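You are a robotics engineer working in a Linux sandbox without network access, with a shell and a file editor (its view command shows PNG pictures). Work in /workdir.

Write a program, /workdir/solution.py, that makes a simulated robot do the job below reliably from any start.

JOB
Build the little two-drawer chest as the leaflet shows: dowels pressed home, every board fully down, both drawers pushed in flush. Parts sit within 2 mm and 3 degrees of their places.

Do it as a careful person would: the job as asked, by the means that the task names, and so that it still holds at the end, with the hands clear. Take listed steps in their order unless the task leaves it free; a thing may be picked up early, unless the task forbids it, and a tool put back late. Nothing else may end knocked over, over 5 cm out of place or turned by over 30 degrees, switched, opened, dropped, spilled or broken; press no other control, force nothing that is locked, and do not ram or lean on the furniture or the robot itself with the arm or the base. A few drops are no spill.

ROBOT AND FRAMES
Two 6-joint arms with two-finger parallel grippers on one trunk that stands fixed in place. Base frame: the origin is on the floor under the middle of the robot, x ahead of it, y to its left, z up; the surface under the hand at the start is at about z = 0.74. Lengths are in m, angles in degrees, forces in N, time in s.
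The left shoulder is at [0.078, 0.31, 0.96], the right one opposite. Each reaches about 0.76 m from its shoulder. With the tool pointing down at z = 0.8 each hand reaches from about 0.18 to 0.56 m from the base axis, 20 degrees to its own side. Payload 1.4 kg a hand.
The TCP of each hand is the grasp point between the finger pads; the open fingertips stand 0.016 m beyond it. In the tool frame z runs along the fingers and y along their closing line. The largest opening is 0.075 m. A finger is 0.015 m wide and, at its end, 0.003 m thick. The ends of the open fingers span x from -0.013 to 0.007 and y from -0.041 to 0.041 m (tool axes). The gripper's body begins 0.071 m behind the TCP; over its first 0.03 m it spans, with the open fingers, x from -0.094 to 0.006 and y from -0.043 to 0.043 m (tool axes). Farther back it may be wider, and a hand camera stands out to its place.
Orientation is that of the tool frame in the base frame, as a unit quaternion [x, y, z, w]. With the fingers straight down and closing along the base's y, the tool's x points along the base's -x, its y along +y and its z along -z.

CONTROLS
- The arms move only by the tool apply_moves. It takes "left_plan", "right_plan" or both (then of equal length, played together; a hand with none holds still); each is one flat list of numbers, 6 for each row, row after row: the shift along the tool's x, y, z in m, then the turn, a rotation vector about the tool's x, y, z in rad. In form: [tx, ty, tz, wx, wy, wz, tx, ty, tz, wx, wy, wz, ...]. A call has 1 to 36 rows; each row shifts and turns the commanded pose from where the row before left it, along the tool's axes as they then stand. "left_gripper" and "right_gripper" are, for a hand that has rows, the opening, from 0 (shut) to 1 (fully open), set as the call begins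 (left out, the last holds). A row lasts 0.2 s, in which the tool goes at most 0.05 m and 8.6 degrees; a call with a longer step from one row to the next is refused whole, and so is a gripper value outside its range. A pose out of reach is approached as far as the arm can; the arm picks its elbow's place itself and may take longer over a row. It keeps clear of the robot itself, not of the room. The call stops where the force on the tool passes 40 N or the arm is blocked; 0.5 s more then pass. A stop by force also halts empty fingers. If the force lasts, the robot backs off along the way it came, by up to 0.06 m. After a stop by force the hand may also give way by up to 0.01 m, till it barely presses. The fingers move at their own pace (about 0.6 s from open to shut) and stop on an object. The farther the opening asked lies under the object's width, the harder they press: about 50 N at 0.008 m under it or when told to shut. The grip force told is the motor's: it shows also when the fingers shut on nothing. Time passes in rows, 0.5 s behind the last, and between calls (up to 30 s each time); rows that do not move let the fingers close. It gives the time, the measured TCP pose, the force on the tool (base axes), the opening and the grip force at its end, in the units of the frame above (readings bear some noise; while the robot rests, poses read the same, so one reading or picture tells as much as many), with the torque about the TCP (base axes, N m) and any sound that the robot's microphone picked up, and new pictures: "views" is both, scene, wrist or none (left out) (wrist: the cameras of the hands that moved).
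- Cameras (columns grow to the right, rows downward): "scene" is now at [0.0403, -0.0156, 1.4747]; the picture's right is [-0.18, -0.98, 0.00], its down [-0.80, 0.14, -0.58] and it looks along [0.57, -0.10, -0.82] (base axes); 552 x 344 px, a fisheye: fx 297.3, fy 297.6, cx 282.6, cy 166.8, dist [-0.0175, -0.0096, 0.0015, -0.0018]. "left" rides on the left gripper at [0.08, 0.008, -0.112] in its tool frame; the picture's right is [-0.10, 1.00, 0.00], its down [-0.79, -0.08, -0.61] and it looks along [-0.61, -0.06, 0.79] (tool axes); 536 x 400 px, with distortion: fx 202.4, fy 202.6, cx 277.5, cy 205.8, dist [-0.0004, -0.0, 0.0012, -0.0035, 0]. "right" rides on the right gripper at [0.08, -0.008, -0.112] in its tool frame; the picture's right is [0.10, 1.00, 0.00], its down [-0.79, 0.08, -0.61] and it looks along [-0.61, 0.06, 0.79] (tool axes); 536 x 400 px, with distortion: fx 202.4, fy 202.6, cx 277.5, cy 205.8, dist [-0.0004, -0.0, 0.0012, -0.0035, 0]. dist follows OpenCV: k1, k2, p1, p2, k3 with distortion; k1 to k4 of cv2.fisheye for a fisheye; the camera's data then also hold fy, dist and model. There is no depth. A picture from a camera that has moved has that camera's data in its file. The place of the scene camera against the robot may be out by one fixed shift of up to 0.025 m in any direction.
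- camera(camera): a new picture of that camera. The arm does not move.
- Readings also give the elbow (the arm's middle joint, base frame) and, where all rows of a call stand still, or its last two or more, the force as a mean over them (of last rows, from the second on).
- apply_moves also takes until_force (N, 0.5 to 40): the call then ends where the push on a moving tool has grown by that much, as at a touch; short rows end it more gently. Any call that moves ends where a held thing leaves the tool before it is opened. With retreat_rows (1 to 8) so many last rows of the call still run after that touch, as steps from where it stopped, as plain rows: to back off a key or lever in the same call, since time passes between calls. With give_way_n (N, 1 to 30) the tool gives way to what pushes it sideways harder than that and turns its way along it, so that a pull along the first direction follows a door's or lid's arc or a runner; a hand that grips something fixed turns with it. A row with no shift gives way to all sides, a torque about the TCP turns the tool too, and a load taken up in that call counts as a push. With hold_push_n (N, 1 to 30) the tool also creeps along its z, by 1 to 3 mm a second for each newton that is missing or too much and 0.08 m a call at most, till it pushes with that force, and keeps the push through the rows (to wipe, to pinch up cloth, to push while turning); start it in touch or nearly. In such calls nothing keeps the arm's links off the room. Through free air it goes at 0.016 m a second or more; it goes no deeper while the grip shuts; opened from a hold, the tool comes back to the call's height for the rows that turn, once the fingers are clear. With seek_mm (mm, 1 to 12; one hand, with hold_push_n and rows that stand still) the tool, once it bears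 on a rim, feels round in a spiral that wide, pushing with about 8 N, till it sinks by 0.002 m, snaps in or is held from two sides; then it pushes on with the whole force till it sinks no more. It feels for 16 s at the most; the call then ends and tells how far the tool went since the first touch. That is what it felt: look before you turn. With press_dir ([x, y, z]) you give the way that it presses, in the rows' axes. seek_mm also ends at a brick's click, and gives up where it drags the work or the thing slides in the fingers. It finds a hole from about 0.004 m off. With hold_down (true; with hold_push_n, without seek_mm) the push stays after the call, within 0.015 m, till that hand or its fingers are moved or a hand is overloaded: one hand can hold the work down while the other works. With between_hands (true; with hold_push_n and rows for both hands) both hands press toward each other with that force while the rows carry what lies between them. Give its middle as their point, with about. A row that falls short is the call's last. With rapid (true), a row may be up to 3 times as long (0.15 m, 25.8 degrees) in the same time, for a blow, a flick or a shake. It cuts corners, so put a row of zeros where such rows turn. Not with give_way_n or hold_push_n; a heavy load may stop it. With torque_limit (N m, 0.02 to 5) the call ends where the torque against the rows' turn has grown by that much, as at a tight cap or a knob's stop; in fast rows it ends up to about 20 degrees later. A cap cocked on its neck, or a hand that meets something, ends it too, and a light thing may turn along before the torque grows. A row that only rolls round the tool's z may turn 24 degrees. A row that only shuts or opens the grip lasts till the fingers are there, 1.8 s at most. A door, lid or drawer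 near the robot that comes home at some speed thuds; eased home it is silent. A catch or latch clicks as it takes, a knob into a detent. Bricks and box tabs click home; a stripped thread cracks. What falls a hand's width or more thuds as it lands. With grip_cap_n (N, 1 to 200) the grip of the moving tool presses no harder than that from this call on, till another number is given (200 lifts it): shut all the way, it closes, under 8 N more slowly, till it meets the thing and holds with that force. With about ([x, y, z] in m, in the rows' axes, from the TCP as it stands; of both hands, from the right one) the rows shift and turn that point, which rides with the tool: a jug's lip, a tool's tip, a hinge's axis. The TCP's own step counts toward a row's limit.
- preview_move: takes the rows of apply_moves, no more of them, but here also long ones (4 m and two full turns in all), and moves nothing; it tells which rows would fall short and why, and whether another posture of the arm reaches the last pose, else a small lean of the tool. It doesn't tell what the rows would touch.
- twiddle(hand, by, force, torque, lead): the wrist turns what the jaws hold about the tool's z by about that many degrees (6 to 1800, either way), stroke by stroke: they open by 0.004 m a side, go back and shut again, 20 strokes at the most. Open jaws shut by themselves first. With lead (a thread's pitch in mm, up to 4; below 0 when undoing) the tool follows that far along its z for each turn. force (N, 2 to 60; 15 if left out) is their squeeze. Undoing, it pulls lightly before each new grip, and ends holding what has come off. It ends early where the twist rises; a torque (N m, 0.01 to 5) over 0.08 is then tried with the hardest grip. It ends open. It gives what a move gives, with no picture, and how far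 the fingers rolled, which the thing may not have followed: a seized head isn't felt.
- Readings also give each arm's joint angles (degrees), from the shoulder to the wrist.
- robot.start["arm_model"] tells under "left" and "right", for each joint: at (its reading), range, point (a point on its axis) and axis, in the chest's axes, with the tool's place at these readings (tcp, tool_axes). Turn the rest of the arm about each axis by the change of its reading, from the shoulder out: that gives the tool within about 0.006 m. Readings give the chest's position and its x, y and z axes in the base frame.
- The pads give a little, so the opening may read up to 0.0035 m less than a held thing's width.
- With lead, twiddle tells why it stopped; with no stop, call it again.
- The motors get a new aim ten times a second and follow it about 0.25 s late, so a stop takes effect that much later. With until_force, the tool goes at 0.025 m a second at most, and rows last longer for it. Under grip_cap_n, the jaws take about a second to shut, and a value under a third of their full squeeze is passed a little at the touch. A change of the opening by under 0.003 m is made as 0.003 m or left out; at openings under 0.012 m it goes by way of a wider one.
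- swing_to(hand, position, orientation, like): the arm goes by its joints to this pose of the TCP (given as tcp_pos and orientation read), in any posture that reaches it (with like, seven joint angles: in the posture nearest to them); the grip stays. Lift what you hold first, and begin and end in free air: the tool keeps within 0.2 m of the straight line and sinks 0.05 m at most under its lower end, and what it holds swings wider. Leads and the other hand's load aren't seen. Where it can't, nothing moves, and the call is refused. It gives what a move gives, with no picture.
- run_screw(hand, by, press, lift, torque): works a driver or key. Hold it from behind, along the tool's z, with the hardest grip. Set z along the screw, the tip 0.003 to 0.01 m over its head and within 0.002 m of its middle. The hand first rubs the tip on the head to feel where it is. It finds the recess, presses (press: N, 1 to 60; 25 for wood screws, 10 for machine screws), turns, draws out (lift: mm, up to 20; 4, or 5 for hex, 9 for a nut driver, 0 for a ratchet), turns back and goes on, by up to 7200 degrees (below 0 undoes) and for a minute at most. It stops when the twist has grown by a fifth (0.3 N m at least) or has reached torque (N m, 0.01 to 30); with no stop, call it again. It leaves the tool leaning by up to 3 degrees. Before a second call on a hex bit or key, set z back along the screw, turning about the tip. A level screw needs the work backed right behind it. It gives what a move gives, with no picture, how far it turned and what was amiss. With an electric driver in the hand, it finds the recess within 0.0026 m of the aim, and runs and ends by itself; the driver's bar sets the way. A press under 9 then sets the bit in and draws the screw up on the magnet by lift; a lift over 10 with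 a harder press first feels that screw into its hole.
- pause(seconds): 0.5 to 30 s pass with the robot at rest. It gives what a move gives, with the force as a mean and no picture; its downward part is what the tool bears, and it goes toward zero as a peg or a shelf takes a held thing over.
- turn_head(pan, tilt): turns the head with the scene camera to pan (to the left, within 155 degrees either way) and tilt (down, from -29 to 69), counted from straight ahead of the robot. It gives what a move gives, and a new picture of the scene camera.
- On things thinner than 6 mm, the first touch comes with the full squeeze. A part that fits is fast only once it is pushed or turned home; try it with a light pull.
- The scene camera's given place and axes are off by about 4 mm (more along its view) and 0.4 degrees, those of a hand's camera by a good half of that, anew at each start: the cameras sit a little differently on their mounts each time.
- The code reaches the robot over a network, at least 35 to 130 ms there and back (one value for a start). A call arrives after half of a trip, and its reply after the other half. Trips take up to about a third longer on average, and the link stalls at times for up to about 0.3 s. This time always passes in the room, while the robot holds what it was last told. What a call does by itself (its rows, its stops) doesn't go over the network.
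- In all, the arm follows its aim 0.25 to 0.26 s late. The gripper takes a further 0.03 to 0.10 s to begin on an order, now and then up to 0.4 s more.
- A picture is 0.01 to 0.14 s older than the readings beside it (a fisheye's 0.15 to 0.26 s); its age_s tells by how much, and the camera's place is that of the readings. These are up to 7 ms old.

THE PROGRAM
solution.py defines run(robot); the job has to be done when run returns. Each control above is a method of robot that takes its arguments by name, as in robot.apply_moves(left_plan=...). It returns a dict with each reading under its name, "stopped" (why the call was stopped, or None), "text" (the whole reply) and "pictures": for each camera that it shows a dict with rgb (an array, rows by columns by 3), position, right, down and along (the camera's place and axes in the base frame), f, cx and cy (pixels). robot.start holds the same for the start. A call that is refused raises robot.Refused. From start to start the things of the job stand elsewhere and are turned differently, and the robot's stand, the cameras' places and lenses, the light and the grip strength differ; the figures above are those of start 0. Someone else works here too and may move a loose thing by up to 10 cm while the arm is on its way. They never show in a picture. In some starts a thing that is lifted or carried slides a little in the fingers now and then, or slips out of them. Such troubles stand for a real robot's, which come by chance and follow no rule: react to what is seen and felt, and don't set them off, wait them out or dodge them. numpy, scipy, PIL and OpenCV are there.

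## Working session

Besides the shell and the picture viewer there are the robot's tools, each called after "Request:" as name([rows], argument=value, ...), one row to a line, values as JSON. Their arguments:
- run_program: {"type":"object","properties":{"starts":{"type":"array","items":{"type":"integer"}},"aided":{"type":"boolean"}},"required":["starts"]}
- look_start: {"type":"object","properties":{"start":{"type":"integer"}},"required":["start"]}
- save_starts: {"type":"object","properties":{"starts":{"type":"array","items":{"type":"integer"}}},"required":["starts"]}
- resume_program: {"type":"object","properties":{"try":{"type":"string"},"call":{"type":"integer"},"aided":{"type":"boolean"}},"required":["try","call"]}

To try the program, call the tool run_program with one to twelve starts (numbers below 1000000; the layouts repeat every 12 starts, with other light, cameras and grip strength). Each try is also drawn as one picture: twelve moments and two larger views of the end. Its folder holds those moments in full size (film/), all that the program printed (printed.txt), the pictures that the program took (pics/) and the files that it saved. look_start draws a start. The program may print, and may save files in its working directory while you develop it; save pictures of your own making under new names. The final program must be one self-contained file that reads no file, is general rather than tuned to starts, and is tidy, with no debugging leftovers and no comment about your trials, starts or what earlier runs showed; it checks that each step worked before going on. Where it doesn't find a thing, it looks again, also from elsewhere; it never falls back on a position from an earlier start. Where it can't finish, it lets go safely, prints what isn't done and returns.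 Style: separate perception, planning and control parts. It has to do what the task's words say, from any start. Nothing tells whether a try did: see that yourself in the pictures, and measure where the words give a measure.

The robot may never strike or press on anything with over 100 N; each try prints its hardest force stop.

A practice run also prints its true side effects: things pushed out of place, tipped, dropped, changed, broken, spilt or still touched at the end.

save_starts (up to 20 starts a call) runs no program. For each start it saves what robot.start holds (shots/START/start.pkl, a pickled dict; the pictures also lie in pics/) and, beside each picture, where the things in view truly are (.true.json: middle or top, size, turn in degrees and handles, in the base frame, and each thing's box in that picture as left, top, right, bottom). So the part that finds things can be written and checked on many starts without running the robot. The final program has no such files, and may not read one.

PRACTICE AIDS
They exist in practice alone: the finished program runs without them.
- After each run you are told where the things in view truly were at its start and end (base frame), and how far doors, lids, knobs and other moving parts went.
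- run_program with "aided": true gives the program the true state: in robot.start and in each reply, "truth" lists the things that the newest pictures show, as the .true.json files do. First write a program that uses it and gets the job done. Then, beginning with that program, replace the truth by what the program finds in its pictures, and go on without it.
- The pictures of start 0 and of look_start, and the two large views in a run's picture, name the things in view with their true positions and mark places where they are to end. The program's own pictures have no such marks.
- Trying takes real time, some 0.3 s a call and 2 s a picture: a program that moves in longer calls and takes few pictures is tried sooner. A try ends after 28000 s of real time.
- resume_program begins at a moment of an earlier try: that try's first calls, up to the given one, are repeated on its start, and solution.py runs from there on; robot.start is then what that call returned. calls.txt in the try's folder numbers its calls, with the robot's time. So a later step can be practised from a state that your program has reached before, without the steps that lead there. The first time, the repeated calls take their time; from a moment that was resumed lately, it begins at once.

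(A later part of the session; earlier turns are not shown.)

```bash
cd /workdir; cat src/i_control.py src/e_calibration.py; sed -n 255,306p src/h_planner.py
```

```text
# ======================================================================================
# Control: moving the soft arms, gripping, pressing and looking
# ======================================================================================

def rows_along(hand, joints):
    tools = [forward(q, hand) for q in joints]
    return np.array([step_between(a, b) for a, b in zip(tools, tools[1:])])


def paced(paths, steps):
    """Joint angles, row by row, along the hands' paths: with given row lengths, starting and ending gently."""
    moves = np.array([rows_along(hand, path) for hand, path in paths.items()])
    sizes = np.maximum(np.linalg.norm(moves[..., :3], axis=2), np.linalg.norm(moves[..., 3:], axis=2) / 3.2).max(axis=0)
    run = np.r_[0, np.cumsum(sizes / steps + 1e-9)]
    for count in itertools.count(1):
        speeds = np.minimum(1, np.minimum(np.arange(1, count + 1) / 2, np.arange(count, 0, -1) / 3))
        if speeds.sum() >= run[-1]:
            break
    marks = np.r_[0, np.cumsum(speeds), speeds.sum()] * run[-1] / speeds.sum()
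    return {hand: np.array([np.interp(marks, run, column) for column in path.T]).T for hand, path in paths.items()}


def parked(hand):
    """Joint angles that keep a hand out of the way and out of the scene camera's view."""
    side = 1 if hand == 'left' else -1
    return backward(pose([0.315, side * 0.53, 0.97], tool_axes(side * 20 * DEG, 15 * DEG)), hand)


class Rig:
    """Works the robot, and keeps the world and the calibration in step with it."""

    def __init__(self, robot, world):
        self.robot, self.world = robot, world
        self.arms = {hand: Arm(hand, robot.start) for hand in HANDS}
        lenses = {hand: Picture(robot.start['pictures'][hand], hand) for hand in HANDS}
        self.cal = Calibration({hand: inverse(forward(arm.q, hand)) @ lenses[hand].given for hand, arm in self.arms.items()})
        self.plan = Planner(world, self.cal, self.arms, lenses)
        self.tool = self.plan.tool
        self.onlooker, self.snaps = None, 0

    def call(self, name, **arguments):
        try:
            reply = getattr(self.robot, name)(**arguments)
        except self.robot.Refused as refusal:
            raise Trouble(f'{name} was refused: {refusal}')
        for hand, arm in self.arms.items():
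            if hand + '_tcp_pos' in reply:
                moved = arm.read(reply)
                if moved > 0.15 * DEG:
                    self.cal.travelled(hand, moved)
        if reply.get('stopped'):
            self.forget_command(*HANDS)
        self.snaps += 'snap' in str(reply.get('heard'))
        self.carry()
        return reply

    def carry(self):
        for part in self.world.parts():
            if part.hand:
                part.pose = self.tool(part.hand) @ part.grip

    def send(self, joints, opening=None, **options):
        """One call of rows through the joint angles of one or both hands; raises Trouble if they do not all run."""
        for hand, path in joints.items():
            options[hand + '_plan'] = rows_along(hand, path).ravel().tolist()
            if opening is not None:
                options[hand + '_gripper'] = float(np.clip(opening / FULL_OPENING, 0, 1))
            self.arms[hand].command = path[-1]
        try:
            reply = self.call('apply_moves', **options)
            fault = reply['stopped'] or next((key for key in reply if 'hand out of reach' in key), None)
            if fault:
                raise Trouble(fault)
        except Trouble:
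            self.forget_command(*HANDS)
            raise
        return reply

    def hold_still(self, *hands, rows=1, **options):
        return self.send({hand: [self.arms[hand].command] * (rows + 1) for hand in hands}, **options)

    def forget_command(self, *hands):
        for arm in map(self.arms.get, hands):
            arm.command, arm.command_known, arm.sag = arm.q, False, np.zeros(6)

    def follow(self, paths, steps, opening=None):
        joints = paced({hand: np.vstack([self.arms[hand].command, path]) for hand, path in paths.items()}, steps)
        for first in range(0, min(map(len, joints.values())) - 1, 36):
            self.send({hand: path[first:first + 37] for hand, path in joints.items()}, opening)

    def regain_command(self, hand):
        """Puts the command where the arm is, after a call that has left it unknown."""
        arm = self.arms[hand]
        if not arm.command_known:
            tool, arm.command = forward(arm.q, hand), arm.q
            with contextlib.suppress(Trouble):
                self.call('swing_to', hand=hand, position=tool[:3, 3].tolist(),
                          orientation=Rotation.from_matrix(tool[:3, :3]).as_quat().tolist())
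            arm.command_known = True

    def move(self, hand, goal, opening=None, wary=False):
        """Takes a hand to some joint angles by a free way, and tells if it got there; if wary, it stops before a tight spot."""
        arm, load = self.arms[hand], self.world.load(hand)
        if not np.all(np.isfinite(goal)):
            raise Trouble(f'the {hand} hand does not reach')
        self.onlooker = None if hand == self.onlooker else self.onlooker
        self.regain_command(hand)
        opening = None if load else opening
        path, clear = self.plan.route(hand, goal, max(arm.width, opening or 0))
        stop = np.flatnonzero(clear[:np.flatnonzero(clear < 0.011).max(initial=0)] > 0.015).max(initial=0)
        short = wary and stop > 6
        if short:
            path, clear = path[:stop + 1], clear[:stop + 1]
        steps = np.clip(1.2 * np.minimum(clear[1:], clear[:-1]), 0.008, 0.03 if load else 0.04)
        fade = np.clip(np.linspace(4, -4, len(path)), 0, 1)[:, None]
        last = np.clip((path[-1] - path[max(-4, -len(path))]) / STICKING, -1, 1)
        path = path + fade * (arm.command - arm.q) + fade[::-1] * 0.8 * STICKING * last
        arm.sag = np.zeros(6)
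        self.follow({hand: path[1:]}, steps, opening)
        if np.abs(arm.command - arm.q).max() > 2.2 * DEG:
            self.forget_command(hand)
        return not short

    def travel(self, hand, tool, opening=None):
        """Takes a hand to a pose, with a look before any tight spot."""
        if not self.move(hand, self.cal.joints(hand, tool), opening, wary=True):
            before = self.plan.space(hand).clearance(tool, self.arms[hand].width)
            self.look(hand)
            if self.plan.space(hand).clearance(tool, self.arms[hand].width) < min(before - 0.002, 0):
                raise Trouble(f'something is in the way of the {hand} hand')
            self.move(hand, self.cal.joints(hand, tool), opening)

    def go(self, hand, tool, opening=None):
        """Takes a hand to a pose, with the other one out of its way."""
        if self.plan.near(hand, tool):
            self.park(other(hand))
        self.travel(hand, tool, opening)

    def park(self, *hands):
        for hand in hands:
            if np.abs(self.arms[hand].q - parked(hand)).max() > 5 * DEG:
                self.move(hand, parked(hand))

    def course(self, hand, goal, force=(0, 0, 0), point=TIP_MIDDLE):
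        """Commands that move a hand straight to a pose, leading each joint by its friction and by a force to be added."""
        self.regain_command(hand)
        arm = self.arms[hand]
        start, shares = self.tool(hand) @ pose(point), np.linspace(0, 1, 9)
        tools = np.array([blend(start, goal @ pose(point), share) for share in shares]) @ pose(-point)
        path = self.cal.joints(hand, tools, arm.sense)
        way = path[-1] - path[0]
        path += self.cal.joints(hand, goal, np.where(np.abs(way) > 0.15 * DEG, np.sign(way), arm.sense)) - path[-1]
        if joint_room(path).min() < min(joint_room(arm.q), 0) - 6 * DEG:
            raise Trouble(f'the {hand} hand does not reach')
        moving = np.abs(way) > np.array([0.03, 0.03, 0.04, 0.06, 0.08, 0.25]) * DEG
        lead = arm.command - arm.q
        taut = (lead - arm.sag) * np.sign(way) > 0.5 * STICKING
        lead = np.where(moving & ~taut, arm.sag + STICKING * np.sign(way), lead)
        extra = jacobian(path[-1], hand, point)[:3].T @ self.cal.board()[:3, :3] @ force / STIFFNESS
        path = path[1:] + lead + shares[1:, None] * extra
        path[-1] = np.where(moving, path[-1], arm.command + extra)
        return path

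    def glide(self, hand, goal, step=0.008, **options):
        self.follow({hand: self.course(hand, goal, **options)}, step)

    def is_at(self, hand, goal, point, within, way, turn):
        """Whether a point of a hand is where the goal puts it; along a given way it may be further off."""
        error = apply(self.tool(hand), point) - apply(goal, point)
        askew = np.linalg.norm(step_between(self.tool(hand), goal)[3:])
        return np.linalg.norm(error - 0.6 * (error @ way) * way) < within and askew < turn

    def settle(self, hand, goal, point=TIP_MIDDLE, within=0.0008, tries=4, way=UP, turn=DEG):
        """Corrects a hand until it is at its goal, or has had so many tries."""
        for _ in range(tries):
            if self.is_at(hand, goal, point, within, way, turn):
                break
            self.glide(hand, goal, point=point)

    def relax(self, *hands):
        """Takes back the commands to where the arms are, so that they no longer push."""
        for hand in hands:
            self.regain_command(hand)
        self.follow({hand: [self.arms[hand].q] for hand in hands}, 0.015)
        for hand in hands:
            self.arms[hand].sag = np.zeros(6)

    def rise(self, hand, height, step=0.01):
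        """Lifts a hand straight up, or as nearly so as the arm can."""
        self.glide(hand, self.cal.tool(hand, self.plan.lifted(hand, self.arms[hand].q, height)), step)

    def press(self, hand, force):
        """Presses straight down for some seconds."""
        rows = {hand + '_plan': [0.0] * 6 * 20}
        try:
            self.call('apply_moves', hold_push_n=force, press_dir=(-self.tool(hand)[2, :3]).tolist(), **rows)
        finally:
            self.forget_command(hand)
            self.world.chest.stir(1)

    def set_fingers(self, hand, opening):
        self.hold_still(hand, opening=opening)
        return self.arms[hand].width

    def release(self, hand, opening):
        load = self.world.load(hand)
        if load:
            load.hand = load.errand = None
        self.set_fingers(hand, opening)
        self.world.chest.stir(0.5)

    def look(self, *hands):
        """Takes pictures, also with an onlooker's camera, and refines all by them; tells the pictures and the parts seen."""
        hands += (self.onlooker,) * (self.onlooker not in (None, *hands))
        reply = self.hold_still(*hands, views='wrist')
        pictures = [Picture(reply['pictures'][hand], hand) for hand in hands]
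        for picture in pictures:
            arm = self.arms[picture.hand]
            picture.pose, picture.cov, _ = self.cal.expect(arm.hand, arm.q, arm.sense)
        blockers = [self.world.room] + [self.plan.hand(hand) for hand in HANDS]
        tools = {hand: self.tool(hand) for hand in HANDS}
        parts = self.world.parts()
        seen = observe(pictures, parts, blockers)
        for picture in pictures:
            picture.blockers, picture.solids = blockers, Solids(parts + blockers[1:])
            tools[picture.hand] = picture.pose @ self.cal.fingers[picture.hand]
            if picture.sound:
                self.cal.learn(picture.hand, self.arms[picture.hand].q, self.arms[picture.hand].sense, picture)
        for part in seen:
            if part.hand:
                part.grip = inverse(tools[part.hand]) @ part.pose
        self.carry()
        return pictures, seen


class Calibration:
    """Learns from the pictures where the hands truly are for given joint readings.

    A Kalman filter holds the board's pose in the base frame and, for each arm, a shift and a
    tilt of its base, joint offsets, sag, play, the camera's seat and a slowly changing rest.
    """

    BOARD = 4
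    ARM = 35
    REST = np.r_[[0.15 * DEG] * 6, [0.4 * MM] * 3]
    PRIOR = np.r_[[12 * MM] * 3, [0.4 * DEG] * 2, np.array([1, 2, 2, 3, 2.5, 3.5]) * DEG, [0.7 * DEG] * 3,
                  [0.06 * DEG] * 6, [1.5 * MM] * 3, [0.2 * DEG] * 3, REST]
    PLAY = np.array([-0.03, -0.09, 0, -0.05, -0.1, -0.13]) * DEG
    NOISE = spread(0.15, 0.15, 0.15, 0.05, 0.05, 0.05)

    def __init__(self, seats):
        self.seat = seats
        self.fingers = {hand: inverse(seats[hand]) for hand in HANDS}
        self.state = np.zeros(self.BOARD + 2 * self.ARM)
        self.cov = np.diag(np.square(np.r_[np.zeros(self.BOARD), self.PRIOR, self.PRIOR]))

    def span(self, hand):
        first = self.BOARD + self.ARM * HANDS.index(hand)
        return slice(first, first + self.ARM)

    def board(self, state=None):
        """The board's pose in the base frame."""
        state = self.state if state is None else state
        return pose(state[:3], rot_z(state[3]))

    def set_board(self, T, shift, turn):
        self.state[:self.BOARD] = *T[:3, 3], heading(T)
        self.doubt_board(shift, turn, lift=shift / 2)

    def doubt_board(self, shift, turn, lift=0.0):
        self.cov[:self.BOARD, :self.BOARD] += np.diag(np.square([shift, shift, lift, turn]))

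    def terms(self, hand, state):
        """Board frame from the arm's own frame, and the camera's seat on the tool."""
        a = state[self.span(hand)]
        base = pose(SHOULDER[hand] + a[:3] + a[32:], rot_about([a[3], a[4], 0])) @ pose(-SHOULDER[hand])
        return inverse(self.board(state)) @ base, self.seat[hand] @ step_pose(a[20:26])

    def offsets(self, hand, q, sense, state):
        a = state[self.span(hand)]
        upper, fore, tool = np.sin([q[..., 1], q[..., 1] + q[..., 2] - FOREARM_BEND, q[..., 1:4].sum(axis=-1)])
        sag = np.stack([0 * upper, a[11] * (upper + fore), a[12] * fore, a[13] * tool, 0 * upper, 0 * upper], axis=-1)
        return a[5:11] + sag + (self.PLAY + a[14:20]) * sense + a[26:32]

    def camera(self, hand, q, sense, state=None):
        state = self.state if state is None else state
        frame, seat = self.terms(hand, state)
        true = q + self.offsets(hand, q, sense, state)
        return frame @ (forward(true, hand) if true.ndim == 1 else np.array([forward(t, hand) for t in true])) @ seat

    def tool(self, hand, q, sense=0.0):
        """True pose of the fingers in the board frame, at one or many sets of readings."""
        return self.camera(hand, q, sense) @ self.fingers[hand]

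    def joints(self, hand, tools, sense=0.0):
        """The readings at which the fingers are at one or many poses of the board frame."""
        frame, seat = self.terms(hand, self.state)
        true = backward(inverse(frame) @ tools @ inverse(seat @ self.fingers[hand]), hand)
        return true - self.offsets(hand, true - self.state[self.span(hand)][5:11], sense, self.state)

    def travelled(self, hand, angle):
        """The unexplained rest of the error fades and is renewed as the joints travel."""
        rest = np.arange(len(self.state))[self.span(hand)][26:]
        keep = np.exp(-0.04 - angle / (25 * DEG))
        self.state[rest] *= keep
        self.cov[rest] *= keep
        self.cov[:, rest] *= keep
        self.cov[rest, rest] += (1 - keep ** 2) * self.REST ** 2

    def expect(self, hand, q, sense):
        """The camera's pose, its covariance, and how it depends on the state."""
        T = self.camera(hand, q, sense)
        H = np.zeros((6, len(self.state)))
        back = inverse(T)
        for i in np.r_[:self.BOARD, self.span(hand)]:
            state = self.state.copy()
            state[i] += 1e-6
            D = back @ self.camera(hand, q, sense, state)
            H[:, i] = np.array([D[0, 3], D[1, 3], D[2, 3], D[2, 1], D[0, 2], D[1, 0]]) / 1e-6
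        return T, H @ self.cov @ H.T + self.NOISE, H

    def learn(self, hand, q, sense, picture):
        """Takes in a camera pose that was fitted with the expected one as its prior."""
        T, S, H = self.expect(hand, q, sense)
        gain = self.cov @ H.T @ np.linalg.inv(S)
        self.state += gain @ step_between(T, picture.pose)
        self.state += gain @ step_between(self.camera(hand, q, sense), picture.pose) * (np.trace(S[3:, 3:]) > DEG ** 2)
        values, vectors = np.linalg.eigh(S - picture.cov)
        self.cov -= gain @ (vectors * np.maximum(values, 0)) @ vectors.T @ gain.T
        self.cov = (self.cov + self.cov.T) / 2

    def rendezvous(self, part, choice, lean=0.0):
        """Where a held part is best offered to the other hand, upright or leaning by up to an angle."""
        low, high = [-0.15, -0.25, 0.04, -np.pi, -lean / 2, -lean], [0.15, 0.25, 0.16, np.pi, lean / 2, lean]
        draws = self.random.uniform(low, high, (12000 if lean else 4000, 6))
        places = np.array([pose(draw[:3], rot_z(draw[3]) @ rot_y(draw[4]) @ rot_x(draw[5])) for draw in draws])
        giving, taking, coming = (places @ tool for tool in (inverse(part.grip), choice.tool, raised(choice.tool, 0.05)))
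        rooms = [joint_room(self.cal.joints(hand, tools))
                 for hand, tools in ((part.hand, giving), (choice.hand, taking), (choice.hand, coming))]
        giver, taker = Space(self.things(), part), Space(self.things())
        free = [i for i in np.argsort(-np.min(rooms, axis=0))[:300] if min(room[i] for room in rooms) > 0
                and min(giver.clearance(giving[i], 0.01), taker.clearance(taking[i], 0.02)) > 0.02]
        if not free:
            raise Trouble(f'the hands find no place to pass the {part.name}')
        gaps = [self.between(part.hand, giving[i], [taking[i], coming[i]]) for i in free]
        return places[free[np.argmax(np.minimum(gaps, 0.005).round(3))]]

    def transfer(self, part, last_grips, goals, grips, stages):
        """The grip that takes a part through its goals or, if none does well, to a stage where it is taken anew."""
        direct = self.either(last_grips, [part.pose, *goals], [part])
        if direct.score > -2.5 or not stages:
            return direct, None

        def rough(ways, places):
            tools = np.array(places)[:, None] @ ways.tools
            return max((ways.merits + self.ease(hand, tools).sum(axis=0)).max() for hand in HANDS)

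        def promise(stage):
            return rough(grips, [part.pose, stage]) + rough(last_grips, [stage, *goals])

        best = direct.score, direct, None
        for stage in sorted(self.vacant(part, stages), key=promise, reverse=True)[:6]:
            first = self.either(grips, [part.pose, stage], [part])
            score = first.score / 3 + self.either(last_grips, [stage, *goals], [part]).score - 1.5
            best = max(best, (score, first, stage), key=lambda option: option[0])
        return best[1:]

    def search(self, make, low, high, rough, room, effort=1):
        """The best of a family of grips or strokes, by a random search that narrows round the good ones.

        Their poses are scored roughly at first, and the hopeful ones by the room that they leave, too.
        """
        settings, kept = self.random.uniform(low, high, (500 * effort ** 2, len(low))), []
        for width in [*np.repeat([0.1, 0.06, 0.04, 0.02], effort), 0]:
            tools, openings, tolerances, merits = (np.array(column) for column in zip(*map(make, settings)))
            scores = merits + rough(tools)
            hopeful = np.argsort(-scores - safety(tolerances))[:effort * (70 if kept else 160)]
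            hopeful = hopeful[np.isfinite(scores[hopeful])]
            if len(hopeful):
                leeways = np.minimum(room(tools[hopeful], openings[hopeful, None]).min(axis=1), tolerances[hopeful])
                kept += zip(scores[hopeful] + safety(leeways), settings[hopeful], tools[hopeful], openings[hopeful])
            kept = sorted(kept, key=lambda entry: -entry[0])[:round(4 + 80 * effort * width)]
```

```bash
cd /workdir; cat src/m_carcass.py src/n_drawers.py
```

```text
# ======================================================================================
# The job: partition, sides, back and top
# ======================================================================================

# Places on the chest are given in its frame.
BACK_PLACES = [pose((0.057, 0, PLINTH_TOP * MM), rot_z(turn * DEG)) for turn in (-90, 90)]
TOP_PLACE = pose((0, 0, (PLINTH_TOP + 75) * MM))
BACK_FEET = np.array([[-0.1245, 0, 0], [0.1245, 0, 0]])
SEATED = spread(0.5, 0.5, 2, 0.6, 1, 0.25)
FAR_SIDE = {'left': -1, 'right': 1}
# Where each board can be pressed down, in its own frame.
UPRIGHT_SPOTS = [(x, 0, 0.075) for x in (-0.02, 0.008)]
BACK_SPOTS = [(x, 0, 0.073) for x in (-0.07, 0.07)]
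TOP_SPOTS = [(-0.006, y, 0.015) for y in (-0.11, 0, 0.11)]


def slanted(place, hand, slide=-8.5, far=(5, 4), near=(7, 17)):
    """A pose of the back at the top of the grooves; unless told otherwise, the one from which a hand feeds it in.

    In millimetres: how far it has slid toward the end that is far from the hand, and how far
    the foot of each end is behind its groove and above the sides.
    """
    side = FAR_SIDE[hand]
    (x, z), (twist, tip) = np.add(far, near) / 2, side * np.subtract(far, near) / 249
    return pose(place[:3, 3] + np.array([x, side * slide, 75 + z]) * MM, rot_z(-twist) @ rot_x(tip) @ place[:3, :3])


class Righting:
    """Sets a fallen upright on its foot again."""

    def __init__(self, bench):
        self.bench, self.rig, self.plan = bench, bench.rig, bench.plan

    def advance(self, part, stages):
        """Does the next thing toward the upright standing on one of some stages."""
        if part.hand:
            return self.put_down(part, stages)
        choice = self.plan.salvage(part)
        try:
            return self.pick_up(part, choice) if choice else self.shove(part)
        finally:
            part.lost = not part.hand

    def pick_up(self, part, choice):
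        hand, way = choice.hand, -(part.pose @ choice.tool)[:3, 2]
        self.rig.go(hand, shifted(part.pose @ choice.tool, 0.06 * way), choice.opening)
        self.rig.look(hand)
        for gap in (0.035, 0.015):
            self.bench.line_up(hand, lambda: part.pose @ choice.tool, gap, way=way)
        self.rig.glide(hand, part.pose @ choice.tool, 0.004)
        self.rig.settle(hand, part.pose @ choice.tool, within=0.001, tries=2, way=0 * UP)
        self.rig.look(hand)
        width = self.bench.grip(hand, 0.008, 0.015, 0.02, 0.025)
        part.hand, part.grip = hand, inverse(drawn_in(inverse(part.pose) @ self.rig.tool(hand), width))
        self.bench.lift(part)
        self.bench.check_hold(part, spread(3, 3, 3, 5, 5, 5))

    def shove(self, part):
        """Pushes on one end, but not against anything that holds it back."""
        stroke = self.plan.shove(part)
        if not stroke:
            raise Trouble(f'no hand can get at the fallen {part.name}')
        hand, way = stroke.hand, unit((stroke.end - stroke.tool)[:3, 3])
        self.rig.go(hand, raised(stroke.tool, 0.04), 0.0)
        self.bench.line_up(hand, lambda: stroke.tool, 0.015, within=0.0015)
        for tool in np.linspace(stroke.tool, stroke.end, 6):
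            self.rig.glide(hand, tool, 0.005)
            if (tool - self.rig.tool(hand))[:3, 3] @ way > 0.008:
                break
        self.rig.relax(hand)
        self.rig.glide(hand, shifted(self.rig.tool(hand), 0.04 * UP - 0.01 * way))
        part.pose = shifted(part.pose, (tool - stroke.tool)[:3, 3])

    def put_down(self, part, stages):
        """Stands the held upright on a stage; if the hand cannot turn it so far, the other one takes it first."""
        tools = [(stage @ inverse(part.grip), 0) for stage in self.plan.vacant(part, stages)]
        choice = self.plan.choose(part.hand, Grips(0.03, tools), [np.eye(4)])
        if choice.score > -2.5:
            self.bench.set_down(part, choice.tool @ part.grip)
        else:
            self.bench.pass_on(part, *self.plan.second_grip(part))


class Carcass:
    """Puts up the boards of the chest."""

    def __init__(self, bench):
        self.bench, self.survey, self.rig, self.world, self.plan = bench, bench.survey, bench.rig, bench.world, bench.plan
        self.chest, self.onward, self.righting = self.world.chest, None, Righting(bench)

    def stand(self, upright):
        """Stands the partition or a side on its two dowels."""
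        place = pose(np.array([0, UPRIGHTS[upright.name][2], PLINTH_TOP]) * MM)
        stages = [self.world.top.pose @ pose((-0.01, y, 0.015), rot_z(turn * DEG))
                  for y in (-0.06, -0.03, 0, 0.03, 0.06) for turn in range(-135, 136, 15)]
        if upright.fallen:
            return self.righting.advance(upright, stages)
        if not upright.hand and not upright.base:
            self.bench.fetch(upright, UPRIGHT_GRIPS, [self.chest.pose @ raised(place, 0.012)], stages=stages)
        if upright.hand:
            self.mount(upright, place, 0.019)
        return self.approve(upright, place, UPRIGHT_SPOTS)

    def fit_back(self):
        """Slides the back down the grooves of the sides."""
        back = self.world.back
        if not back.hand and not back.base:
            self.take_back(back)
        if back.hand and self.onward and back.hand != self.onward.hand:
            self.bench.pass_on(back, self.onward, self.plan.rendezvous(back, self.onward))
        if back.hand:
            self.thread(back, max(BACK_PLACES, key=lambda place: self.plan.ease(
                back.hand, self.back_way(place, back.hand) @ inverse(back.grip), 0.01).sum()))
        self.approve(back, max(BACK_PLACES, key=lambda place: place[:3, 0] @ back.pose[:3, 0]), BACK_SPOTS, 0.07)

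    def back_way(self, place, hand):
        return self.chest.pose @ np.array([raised(slanted(place, hand), -0.012), place])

    def take_back(self, back):
        """Takes up the back with the hand that is to fit it, or with the other one, which is to pass it on."""
        direct = best_of([self.plan.choose(hand, BACK_GRIPS, [back.pose, *self.back_way(place, hand)], [back])
                          for place in BACK_PLACES for hand in HANDS])
        first, last = self.plan.relay('left', back, BACK_GRIPS, self.back_way(BACK_PLACES[0], 'right'))
        if last and first.score / 3 + last.score - 0.5 > direct.score:
            self.onward = last
            self.bench.take(back, first)
        elif direct:
            self.onward = None
            self.bench.take(back, direct)
        else:
            raise Trouble('no hand can bring the back to its place')

    def lower(self, part, place, height, step):
        """Aims a held part at a height over its place, and tells how much higher it has stayed."""
        self.rig.glide(part.hand, self.chest.pose @ raised(place, height) @ inverse(part.grip), step)
        return part.pose[2, 3] - place[2, 3] - height

    def thread(self, back, place):
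        """Feeds the held back into the grooves and lowers it; if that fails, lifts it out again."""
        hand = back.hand
        self.bench.bring(back, self.chest.pose @ raised(slanted(place, hand), 0.012))
        self.survey.watch(back, [self.chest.pose @ place])
        try:
            self.feed_in(back, place)
            for height in (0.045, 0.025, 0.008):
                if self.lower(back, place, height, 0.004) > 0.006:
                    break
            self.rig.press(hand, 8)
        except Trouble:
            self.rig.relax(hand)
            self.bench.lift(back)
            raise
        self.leave(back, place, 0.075)

    def feed_in(self, back, place):
        """Sweeps the back's far end along its side until it slips into the groove, then the near end over the other one."""
        hand, side = back.hand, FAR_SIDE[back.hand]
        near, far = sorted(BACK_FEET, key=lambda foot: side * apply(place, foot)[1])

        def sweep(offsets, foot, force=(0, 0, 0), step=0.003):
            self.rig.glide(hand, self.chest.pose @ slanted(place, hand, *offsets) @ inverse(back.grip), step,
                           force=self.chest.pose[:3, :3] @ force, point=apply(back.grip, foot))
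            return side * apply(inverse(self.chest.pose), back.pose[:3, 3])[1]

        self.bench.hover(back, self.chest, slanted(place, hand), far, within=0.001)
        sweep((-8.5, (5, -9), (7, 4)), far)
        sweep((-3, (5, -9), (7, 4)), far, (0, side * 0.7, 0))
        if not any(sweep((slide, (-2, -9), (7, 4)), far, (-1, 0, 0), 0.001) > -0.0022 for slide in (-2, -2, -2)):
            raise Trouble('the back has not found the first groove')
        self.rig.relax(hand)
        sweep((0.5, (0, -10), (5, 4)), near)
        sweep((1, (0, -14), (5, -1.5)), near, (0, side * 0.7, 0))
        for behind in (-3, -3, 3):
            sweep((0.5, (0, -15), (behind, -2)), near, (0.4 * behind, 0, 0), 0.001)
            sweep((0, (0, -16), (0, -5)), near)
            if apply(back.pose, near)[2] < place[2, 3] + 0.0715:
                break
        self.rig.relax(hand)
        self.lower(back, place, 0.06, 0.003)
        self.chest.stir(1)
        self.bench.check_hold(back)
        if apply(back.pose, BACK_FEET)[:, 2].max() > place[2, 3] + 0.07:
            raise Trouble('the back has not found its grooves')

    def cap(self):
        """Puts the top on the six pins."""
        top = self.world.top
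        if not top.hand and not top.base:
            self.bench.fetch(top, TOP_GRIPS, [self.chest.pose @ raised(TOP_PLACE, height) for height in (0.012, 0)])
        if top.hand:
            self.mount(top, TOP_PLACE, 0.0097)
        self.approve(top, TOP_PLACE, TOP_SPOTS)

    def mount(self, part, place, pegs):
        """Lowers a held board onto pegs that stand out so far, and presses it down."""
        hand = part.hand
        self.bench.bring(part, self.chest.pose @ raised(place, pegs + 0.02))
        self.survey.watch(part, [self.chest.pose @ place])
        for _ in range(3):
            self.bench.hover(part, self.chest, raised(place, pegs + 0.0025))
            self.lower(part, place, pegs - 0.005, 0.002)
            self.rub(part, place, pegs - 0.0042)
            if self.lower(part, place, pegs - 0.0085, 0.002) < 0.004:
                self.rig.press(hand, 12)
                return self.leave(part, place, pegs)
            self.rig.relax(hand)
            self.rig.rise(hand, 0.008)
            self.chest.stir(0.7)
            self.bench.check_hold(part)
        raise Trouble(f'the {part.name} has not found its pegs')

    def rub(self, part, place, sunk):
        """Moves a board that rests on its pegs round a small circle until it has sunk to a height; this rights pegs that lean."""
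        for turn in np.arange(0, 481, 60) * DEG:
            height = (part.pose - self.chest.pose @ place)[2, 3]
            if height < sunk:
                break
            self.lower(part, shifted(place, 0.0025 * rot_z(turn)[:, 0]), height - 0.0002, 0.002)

    def leave(self, part, place, guided):
        """Lets go of a board that is guided over so long a way to its place, and looks at it."""
        hand = part.hand
        self.rig.relax(hand)
        self.rig.release(hand, self.rig.arms[hand].width + 0.012)
        part.base, part.pose = self.chest, self.chest.pose @ raised(place, np.clip(part.pose[2, 3] - place[2, 3], 0, guided))
        part.doubt(SEATED)
        self.rig.rise(hand, 0.04)
        self.rig.look(hand)

    def misfit(self, part, place):
        """Measures how far a mounted board is from being fully down; infinite if it is beside its place."""
        if not any(self.survey.inspect(part) for _ in range(3)):
            part.base, part.lost = None, True
            raise Trouble(f'the {part.name} does not show on the chest')
        corners = part.shell(1.0)
        off = apply(inverse(self.chest.pose) @ part.pose, corners) - apply(place, corners)
        return off[:, 2].max() if np.abs(off[:, :2]).max() < 0.004 else np.inf

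    def approve(self, part, place, spots, guided=0.007):
        """Counts a mounted board as part of the chest once it is fully down, and presses on it where it is high.

        If that does not help, it is to be taken up again.
        """
        for attempt in range(6):
            misfit = self.misfit(part, place)
            if misfit < 0.0016:
                return self.chest.join(part, place)
            if attempt in (1, 2, 3) and misfit < guided:
                self.bench.push_down(max(apply(part.pose, spots), key=lambda spot: spot[2]), 25)
                part.pose = self.chest.pose @ place
                part.doubt(SEATED)
        part.base = None
        raise Trouble(f'the {part.name} is not fully down')


# ======================================================================================
# The job: the drawers
# ======================================================================================

CHEST_FRONT, BAY_Y, BAY_HALF = -0.0675, 0.06375, 0.0557
DRAWER_REAR = (0.1165, 0, 0.03)
DRAWER_EDGES = np.array([[0, side * BAY_HALF, 0.045] for side in (-1, 1)])
IN_BAY = spread(3, 0.8, 0.2, 0.1, 0.1, 0.7)


def flush(bay):
    return pose((CHEST_FRONT, bay, PLINTH_TOP * MM))


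class Drawers:
    """Slides the drawers into the chest and pushes them flush."""

    def __init__(self, bench):
        self.bench, self.survey, self.rig, self.world, self.plan = bench, bench.survey, bench.rig, bench.world, bench.plan
        self.chest, self.empty, self.bay, self.pushes = self.world.chest, [-BAY_Y, BAY_Y], None, 0
        self.sunken = {}

    def way_in(self, bay):
        """A drawer's places, in the chest's frame, on its way over the rail in front and into a bay.

        It goes in askew, with one corner first, and steps aside until that meets the wall; then the other corner is clear.
        Each row has, in millimetres and degrees: the rear's depth and sidestep, the skew, the front's height and the dip.
        """
        rail, side = (RAILS[1] * MM - self.chest.pose[0, 3] - CHEST_FRONT + DRAWER_REAR[0]) / MM, np.sign(bay)
        way = [(-11, -3, 5, 30.3, 2.5), (-0.5, -3, 5, 30.3, 2.5), (-0.5, 4.5, 5, 30.3, 2.5), (12, 2, 4.5, 30.3, 2.5),
               (30, 0, 0.5, 29.5, 2.5), (rail + 11, 0, 0, 28, 2.5), (rail + 19, 0, 0, 18.5, 0.5), (85, 0, 0, 17.5, 0)]
        return np.array([pose((CHEST_FRONT + depth * MM, bay + side * aside * MM, z * MM), rot_z(-side * skew * DEG))
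                         @ pose((-DRAWER_REAR[0], 0, 0), rot_y(dip * DEG)) for depth, aside, skew, z, dip in way])

    def advance(self):
        """Does the next thing toward one more drawer in its bay."""
        drawers = [drawer for drawer in self.world.drawers if not drawer.home and drawer not in self.sunken]
        drawer = next((drawer for drawer in drawers if drawer.hand or drawer.base), None)
        if drawer is None:
            self.take_next(drawers)
        elif drawer.hand:
            self.slide_in(drawer)
        else:
            self.close(drawer)

    def take_next(self, drawers):
        if not drawers:
            self.survey.relocate()
            raise Trouble('a drawer is missing')
        goals = {bay: self.chest.pose @ self.way_in(bay)[[0, -1]] for bay in self.empty}

        def worth(pair):
            drawer, bay = pair
            direct = self.plan.either(FRONT_GRIPS, [drawer.pose, *goals[bay]], [drawer]).score
            return max(direct, self.plan.either(DRAWER_GRIPS, [drawer.pose], [drawer]).score / 3 - 5)

        drawer, self.bay = max(itertools.product(drawers, self.empty), key=worth)
        self.bench.fetch(drawer, FRONT_GRIPS, goals[self.bay], DRAWER_GRIPS, drawer_places(0.03, np.arange(-90, 91, 30) * DEG))

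    def depth(self, drawer):
        return (inverse(self.chest.pose) @ drawer.pose)[0, 3]

    def lead(self, drawer, place):
        """Moves a held drawer toward a place, and tells how far it stays behind."""
        self.rig.glide(drawer.hand, self.chest.pose @ place @ inverse(drawer.grip), 0.004, point=apply(drawer.grip, DRAWER_REAR))
        return place[0, 3] - self.depth(drawer)

    def back_out(self, drawer, way):
        """Takes a held drawer back along its way in, if it is on that way."""
        if np.linalg.norm((inverse(self.chest.pose) @ drawer.pose - flush(self.bay))[1:3, 3]) < 0.025:
            for place in [*way[::-1], shifted(way[0], (-0.015, 0, 0))]:
                if place[0, 3] < self.depth(drawer) - 0.002:
                    self.lead(drawer, place)
            self.chest.stir(1.5)

    def slide_in(self, drawer):
        hand, chest, way = drawer.hand, self.chest, self.way_in(self.bay)
        self.back_out(drawer, way)
        self.bench.bring(drawer, chest.pose @ shifted(way[0], (-0.008, 0, 0.02)))
        self.survey.watch(drawer, chest.pose @ way[[0, -1]])
        self.bench.hover(drawer, chest, way[0], DRAWER_REAR, chest.pose[:3, 0], 0.001, 0.6 * DEG)
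        self.rig.park(other(hand))
        for index, place in enumerate(way[1:]):
            if not any(self.lead(drawer, place) < lag for lag in (0.003, 0.005, 0.008)[:2 + (index > 2)]):
                raise Trouble('the drawer has caught on its way in')
        self.rig.relax(hand)
        self.rig.release(hand, self.rig.arms[hand].width + 0.008)
        drawer.base, drawer.pose = chest, chest.pose @ pose((self.depth(drawer), self.bay, PLINTH_TOP * MM))
        drawer.doubt(IN_BAY)
        self.rig.rise(hand, 0.045)
        self.rig.look(hand)

    def close(self, drawer):
        """Measures how far a drawer stands out of its bay, and pushes it unless it is flush.

        One that has gone in too far is left for later, and is drawn out again then.
        """
        self.bay = self.sunken.get(drawer, self.bay)
        if not any(self.survey.inspect(drawer) for _ in range(3)):
            drawer.base, drawer.lost = None, True
            raise Trouble('the drawer does not show in its bay')
        proud = CHEST_FRONT - apply(inverse(self.chest.pose) @ drawer.pose, DRAWER_EDGES)[:, 0]
        if proud.mean() > (0.0009 if self.pushes < 2 else 0.0014):
            self.pushes += 1
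            return self.push(drawer, proud)
        if proud.mean() > -0.0012:
            self.chest.join(drawer, flush(self.bay))
        elif drawer in self.sunken:
            return self.pull(drawer)
        else:
            self.sunken[drawer] = self.bay
        self.empty, self.pushes = [bay for bay in self.empty if bay != self.bay], 0
        return None

    def push(self, drawer, proud):
        """Pushes on the drawer's edge that stands out most, until the fingers meet the board beside it."""
        chest, out = self.chest, proud.max()
        places = [chest.pose @ pose((-gap, 0, 0)) for gap in (0.008, out + 0.01)]
        choices = [self.plan.either(front_touches(point), places, [drawer]) for point in apply(flush(self.bay), DRAWER_EDGES)]
        choice = choices[np.argmax([choice.score for choice in choices] + 2000 * proud)]
        if not choice:
            raise Trouble('no hand can push the drawer')
        hand, ahead = choice.hand, chest.pose[:3, 0]
        self.rig.go(hand, chest.pose @ shifted(choice.tool, (-out - 0.015, 0, 0.01)), 0.0)
        self.bench.line_up(hand, lambda: chest.pose @ choice.tool, out + 0.008, way=-ahead, within=0.0012)
        tool = chest.pose @ choice.tool
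        if out > 0.008:
            self.rig.glide(hand, shifted(tool, -0.005 * ahead), 0.004)
            self.rig.settle(hand, shifted(tool, -0.004 * ahead), within=0.0012, tries=2, way=ahead)
        self.rig.glide(hand, tool, 0.002, force=3 * ahead)
        self.rig.relax(hand)
        self.rig.glide(hand, shifted(tool, (-0.025, 0, 0.02)))
        drawer.pose = chest.pose @ flush(self.bay)
        drawer.doubt(IN_BAY)
        chest.stir(1)

    def pull(self, drawer):
        """Draws a drawer that has gone in too far out again by its knob."""
        choice = self.plan.either(KNOB_GRIPS, [drawer.pose, shifted(drawer.pose, (-0.012, 0, 0))], [drawer])
        if not choice:
            raise Trouble('no hand can pull the drawer')
        hand, back = choice.hand, -0.012 * self.chest.pose[:3, 0]
        self.rig.go(hand, raised(drawer.pose @ choice.tool, 0.035), choice.opening)
        self.bench.line_up(hand, lambda: drawer.pose @ choice.tool, 0.02, within=0.0012)
        self.rig.glide(hand, drawer.pose @ choice.tool)
        self.bench.grip(hand, choice.width)
        self.rig.glide(hand, shifted(drawer.pose @ choice.tool, back), 0.003)
        self.rig.relax(hand)
        self.rig.release(hand, choice.opening)
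        drawer.pose = shifted(drawer.pose, back)
        drawer.doubt(IN_BAY)
        self.rig.rise(hand, 0.035)
```

```bash
cd /workdir; cat dev/lg.sh; grep -n "Trying again\|Stopped\|TROUBLE" runs/046_start192/printed.txt | head; grep -n -i -B6 "does not reach" runs/046_start192/log.txt | cut -c1-220 | head -60; sed -n 1,75p src/b_kit.py
```

```text
#!/bin/bash
# usage: lg.sh RUN from to [regex] [width]
awk -v a=$2 -v b=$3 '{n=substr($1,2)+0} /^\[/ && n>=a && n<=b' /workdir/runs/$1/log.txt | grep -E "${4:-.}" | sed -E "s/np.float64//g;s/ unseen \[\]//;s/, /,/g;s/\.0([],])/\1/g;s/; the commanded pose is now the measured one//g;s/the (left|right) tool went since the first touch/went/;s/,'stopped in row [0-9]+ \((left|right) hand\)': '[^']*'//;s/it sank and bears again,or is held from two sides/SANK/;s/stopped in row/row/;s/^\[([0-9]+) [0-9]+s\]/\1/" | cut -c1-${5:-190}
1:set_dowels 584 1097; stand_uprights 702 1311; fit_back 747 1409; Trying again: the left hand does not reach
2:Trying again: the left hand does not reach
3:Trying again: the left hand does not reach
4:Trying again: the left hand does not reach
5:Trying again: the left hand does not reach
6:Trying again: the left hand does not reach
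575-[809 1501s] settle l [2.4, -0.1, 2.7]
576-[810 1501s] look l [(71, 74), (134, 134)] unseen [] ('held', (92, 89), [7.7, -60.8, 34.9], [-0.32, -0.01, -0.95])
577-[813 1505s] settle l [0.0, -0.4, 1.1]
578-[814 1506s] look l [(78, 82), (131, 134)] unseen [] ('held', (89, 85), [7.7, -60.8, 35.0], [-0.33, -0.01, -0.95])
579-[814 1506s] hover top ([-1.0, 0.8, 104.5], [0.5, 0.2, 0.2]) ([84.0, -0.5, 124.0], 0.0, 0) q [-32.0, 66.0, 22.0, 80.0, 13.0, 53.0]
580-[815 1508s] lower top 4.7 stays 3.6 ([-4.7, 1.8, 100.2], [0.4, 0.6, 0.2]) [5, -3, 2]
581:[815 1508s] TROUBLE the left hand does not reach
582-[815 1508s] == recover 
583:[818 1514s] TROUBLE the left hand does not reach
584-[818 1514s] == recover 
585:[820 1516s] TROUBLE the left hand does not reach
586-[820 1516s] == recover 
587:[822 1518s] TROUBLE the left hand does not reach
588-[822 1518s] == recover 
589:[824 1520s] TROUBLE the left hand does not reach
590-[824 1520s] == recover 
591:[826 1522s] TROUBLE the left hand does not reach
592-[826 1522s] == recover 
593:[828 1524s] TROUBLE the left hand does not reach
--
616-  File "solution.py", line 2093, in travel
617-    if not self.move(hand, self.cal.joints(hand, tool), opening, wary=True):
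618-           ~~~~~~~~~^^^^^^^^^^^^^^^^^^^^^^^^^^^^^^^^^^^^^^^^^^^^^^^^^^^^^^^
619-  File "solution.py", line 3531, in g
620-    r=f(self,*a,**k)
621-  File "solution.py", line 2072, in move
622:    raise Trouble(f'the {hand} hand does not reach')
623:<run_path>.Trouble: the left hand does not reach


# ======================================================================================
# The kit: shapes of the parts, in millimetres, each in its own frame
# ======================================================================================

OTHER, WHITE, BLUE, WOOD, PINK, BLACK, BROWN, GREY = range(8)
RESTING = spread(1.5, 1.5, 0.1, 0.05, 0.05, 0.8)


class Part:
    """A rigid thing, and where it is.

    Its outline comes from boxes and from round pieces (pins, holes); the bulk lists further
    boxes that only take up room.  The play is the covariance of the ways in which it can shift.
    A held part has a hand, and a grip: its pose in that tool's frame; if it is only to be set
    down elsewhere, that place is its errand.  A part that has been put on the chest has that
    for its base, until it is found to be home.  A fallen one is to be set upright first.
    """

    def __init__(self, name, boxes=(), rounds=(), bulk=(), at=None, edges=True):
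        self.name = name
        self.boxes, self.bulk = ([(np.array(b[0:6:2]) * MM, np.array(b[1:6:2]) * MM, b[6]) for b in group]
                                 for group in (boxes, bulk))
        self.rounds = [(points * MM, colour) for points, colour in rounds]
        self.edges = edges
        self.pose = self.taken_from = np.eye(4) if at is None else at
        self.cov, self.play = spread(0.4, 0.4, 0.2, 0.1, 0.1, 0.2), RESTING
        self.hand = self.grip = self.errand = self.base = None
        self.home = self.lost = self.fallen = False

    def doubt(self, play, frame=None):
        """Sets how uncertain the pose is, along and about the axes of a frame (or of the board, at the part)."""
        local = inverse(self.pose) @ (pose(self.pose[:3, 3]) if frame is None else frame)
        turn = np.kron(np.eye(2), local[:3, :3])
        turn[:3, 3:] = np.cross(local[:3, 3], local[:3, :3].T).T
        self.cov = self.play = turn @ play @ turn.T

    def stir(self, size):
        """Allows for the part having shifted by so many times its play."""
        self.cov = self.cov + size ** 2 * self.play

    def rest(self, level):
        """Takes the part to stand upright on a level."""
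        self.pose, self.fallen = pose([*self.pose[:2, 3], level], rot_z(heading(self.pose))), False
        self.doubt(RESTING)

    def at(self, place):
        """A copy at another pose."""
        twin = copy.copy(self)
        twin.pose = place
        return twin

    def middle(self):
        """The middle of its first box, in its own frame."""
        return np.mean(self.boxes[0][:2], axis=0)

    def shell(self, spacing=0.015):
        """Points all over the part, in its own frame."""
        return np.vstack([surface(lo, hi, spacing) for lo, hi, _ in self.boxes + self.bulk])


def turned(profile, x=0.0, y=0.0):
    """Points on an upright round piece; the profile lists (height, radius)."""
    a = np.arange(16) * np.pi / 8
    return np.vstack([np.c_[x + r * np.cos(a), y + r * np.sin(a), np.full(16, z)] for z, r in profile])


PEGS = (-42, 30)
PLINTH_TOP = 17
HOLES = [(x, y) for y in (-127.5, 0, 127.5) for x in PEGS]
HOLDER_Y = -178
HOLDER_HOLES = [(x, HOLDER_Y) for x in (-100, -60, -20, 20, 60, 100)]
UPRIGHTS = {'partition': (54.2, 185, 0), 'right side': (67.5, 232, -127.5), 'left side': (67.5, 279, 127.5)}
BACK_Y = 322
```

```bash
cd /workdir; grep -n -A6 "def joint_room" src/c_arm.py; grep -n "JOINT_LOW\s*=\|JOINT_LOW, JOINT_HIGH =\|FOREARM_BEND =\|JOINT_HIGH =" -A1 src/c_arm.py; dev/lg.sh 046_start192 770 815 . 200; cat /tmp/r2.py | head -40; cat dev/env.py
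```

```text
75:def joint_room(q):
76-    """How far the nearest joint is from its limit; negative if beyond it or out of reach."""
77-    return np.nan_to_num(np.minimum(q - JOINT_LOW, JOINT_HIGH - q), nan=-1.0).min(axis=-1)
78-
79-
80-def skeleton(q, hand):
81-    """Points along an arm's two long links, and then along its wrist and hand."""
10:JOINT_LOW = np.array([-120, -60, 36, -81, -80, -110]) * DEG
11:JOINT_HIGH = np.array([120, 105, 165, 81, 80, 110]) * DEG
12-STIFFNESS = np.array([350, 350, 350, 20, 20, 20.0])
772 settle l [-3.1,1.7,-2.6]
773 look l [(79,85),(132,133)] ('held',(86,82),[8.6,-60.7,34.9],[-0.34,-0.01,-0.94])
780 settle l [-2.3,1.6,2]
781 look l [(72,77),(134,138)] ('held',(89,82),[8.2,-60.7,34.9],[-0.33,-0.01,-0.94])
788 settle l [-1.4,1,0.7]
789 look l [(63,68),(136,140)] ('held',(86,82),[8,-60.7,35],[-0.33,-0.01,-0.95])
789 hover top ([0.3,-0.5,106.7],[-0.5,-0.3,0.1]) ([85,-0.5,127],0,1) q [-32,62,28,76,14,54]
790 lower top 4.7 stays 0.2 ([0.6,0.2,96.8],[-0.2,-0.1,0.1]) [7,-4,-3]
791 lower top 1.2 stays 8.6 ([3.6,-2.7,101.6],[-0.5,-0.9,0.6]) [4,-1,0]
794 look l [(67,74),(135,136)] ('held',(92,88),[7.2,-60.9,35.1],[-0.33,-0.01,-0.94])
801 settle l [1.2,-0,-0.6]
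802 look l [(62,69),(132,132)] ('held',(85,83),[7.5,-60.8,34.8],[-0.33,-0.01,-0.94])
809 settle l [2.4,-0.1,2.7]
810 look l [(71,74),(134,134)] ('held',(92,89),[7.7,-60.8,34.9],[-0.32,-0.01,-0.95])
813 settle l [0,-0.4,1.1]
814 look l [(78,82),(131,134)] ('held',(89,85),[7.7,-60.8,35],[-0.33,-0.01,-0.95])
814 hover top ([-1,0.8,104.5],[0.5,0.2,0.2]) ([84,-0.5,124],0,0) q [-32,66,22,80,13,53]
815 lower top 4.7 stays 3.6 ([-4.7,1.8,100.2],[0.4,0.6,0.2]) [5,-3,2]
815 TROUBLE the left hand does not reach
815 == recover 
exec(open('/workdir/dev/env.py').read()); offline()
exec(open('/workdir/dev/hooks.py').read())
def setp(part,c,e): 
    R=Rotation.from_euler('ZYX',np.array(e)*DEG).as_matrix(); part.pose=pose(np.array(c)*MM-R@[part.middle()[0],0,0.0425],R); part.lost=False; part.fallen=True
def rep(pl,part):
    t0=time.time(); c=pl.salvage(part); s=pl.shove(part)
    print(desc(part,part.pose),round(time.time()-t0),'shove',s.hand,round(s.score,1),s.hand and (mm(apply(s.tool,TIP_MIDDLE)),mm(apply(s.end,TIP_MIDDLE))))
    if c: T=c.tool; print('    grip',c.hand,round(c.score,1),'open',mm(c.opening),'tip',mm(apply(T,TIP_MIDDLE)),'z',T[:3,2].round(2),'world z',(part.pose@T)[:3,2].round(2))
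job=load('045_start1016/dropped'); pl=job.rig.plan; part=job.world.uprights[2]
print([(x,round(float(pl.ease('left',pose((x,0.3,0.04),tool_axes(0,0)))),1)) for x in (-0.17,-0.15,-0.13,-0.1,-0.05,0.05,0.1,0.15,0.18)])
for c,e in (([-18.6,276.1,22],[9,0,-90]),([31,276,22],[5,0,-90]),([80,276,20],[3,5,-90]),([-69,274.8,18.8],[5,-10,-90])): setp(part,c,e); rep(pl,part)
job=load('045_start1019/dropped'); pl=job.rig.plan; part=job.world.uprights[2]
setp(part,[-20.8,301.4,45.6],[0,0,-38]); rep(pl,part); rep(pl,part)
import glob as _g
for _f in sorted(_g.glob('/workdir/src/[a-z]_*.py'))+['/workdir/dev/dbg.py']: exec(compile(open(_f).read(),_f,'exec'))
def offline():
    g=globals(); exec(open('/workdir/dev/probe.py').read(),g); import types
    g['P']=types.SimpleNamespace(n=0,t=0,truth=[]); m=types.ModuleType('<run_path>'); m.__dict__.update(g); sys.modules['<run_path>']=m
```

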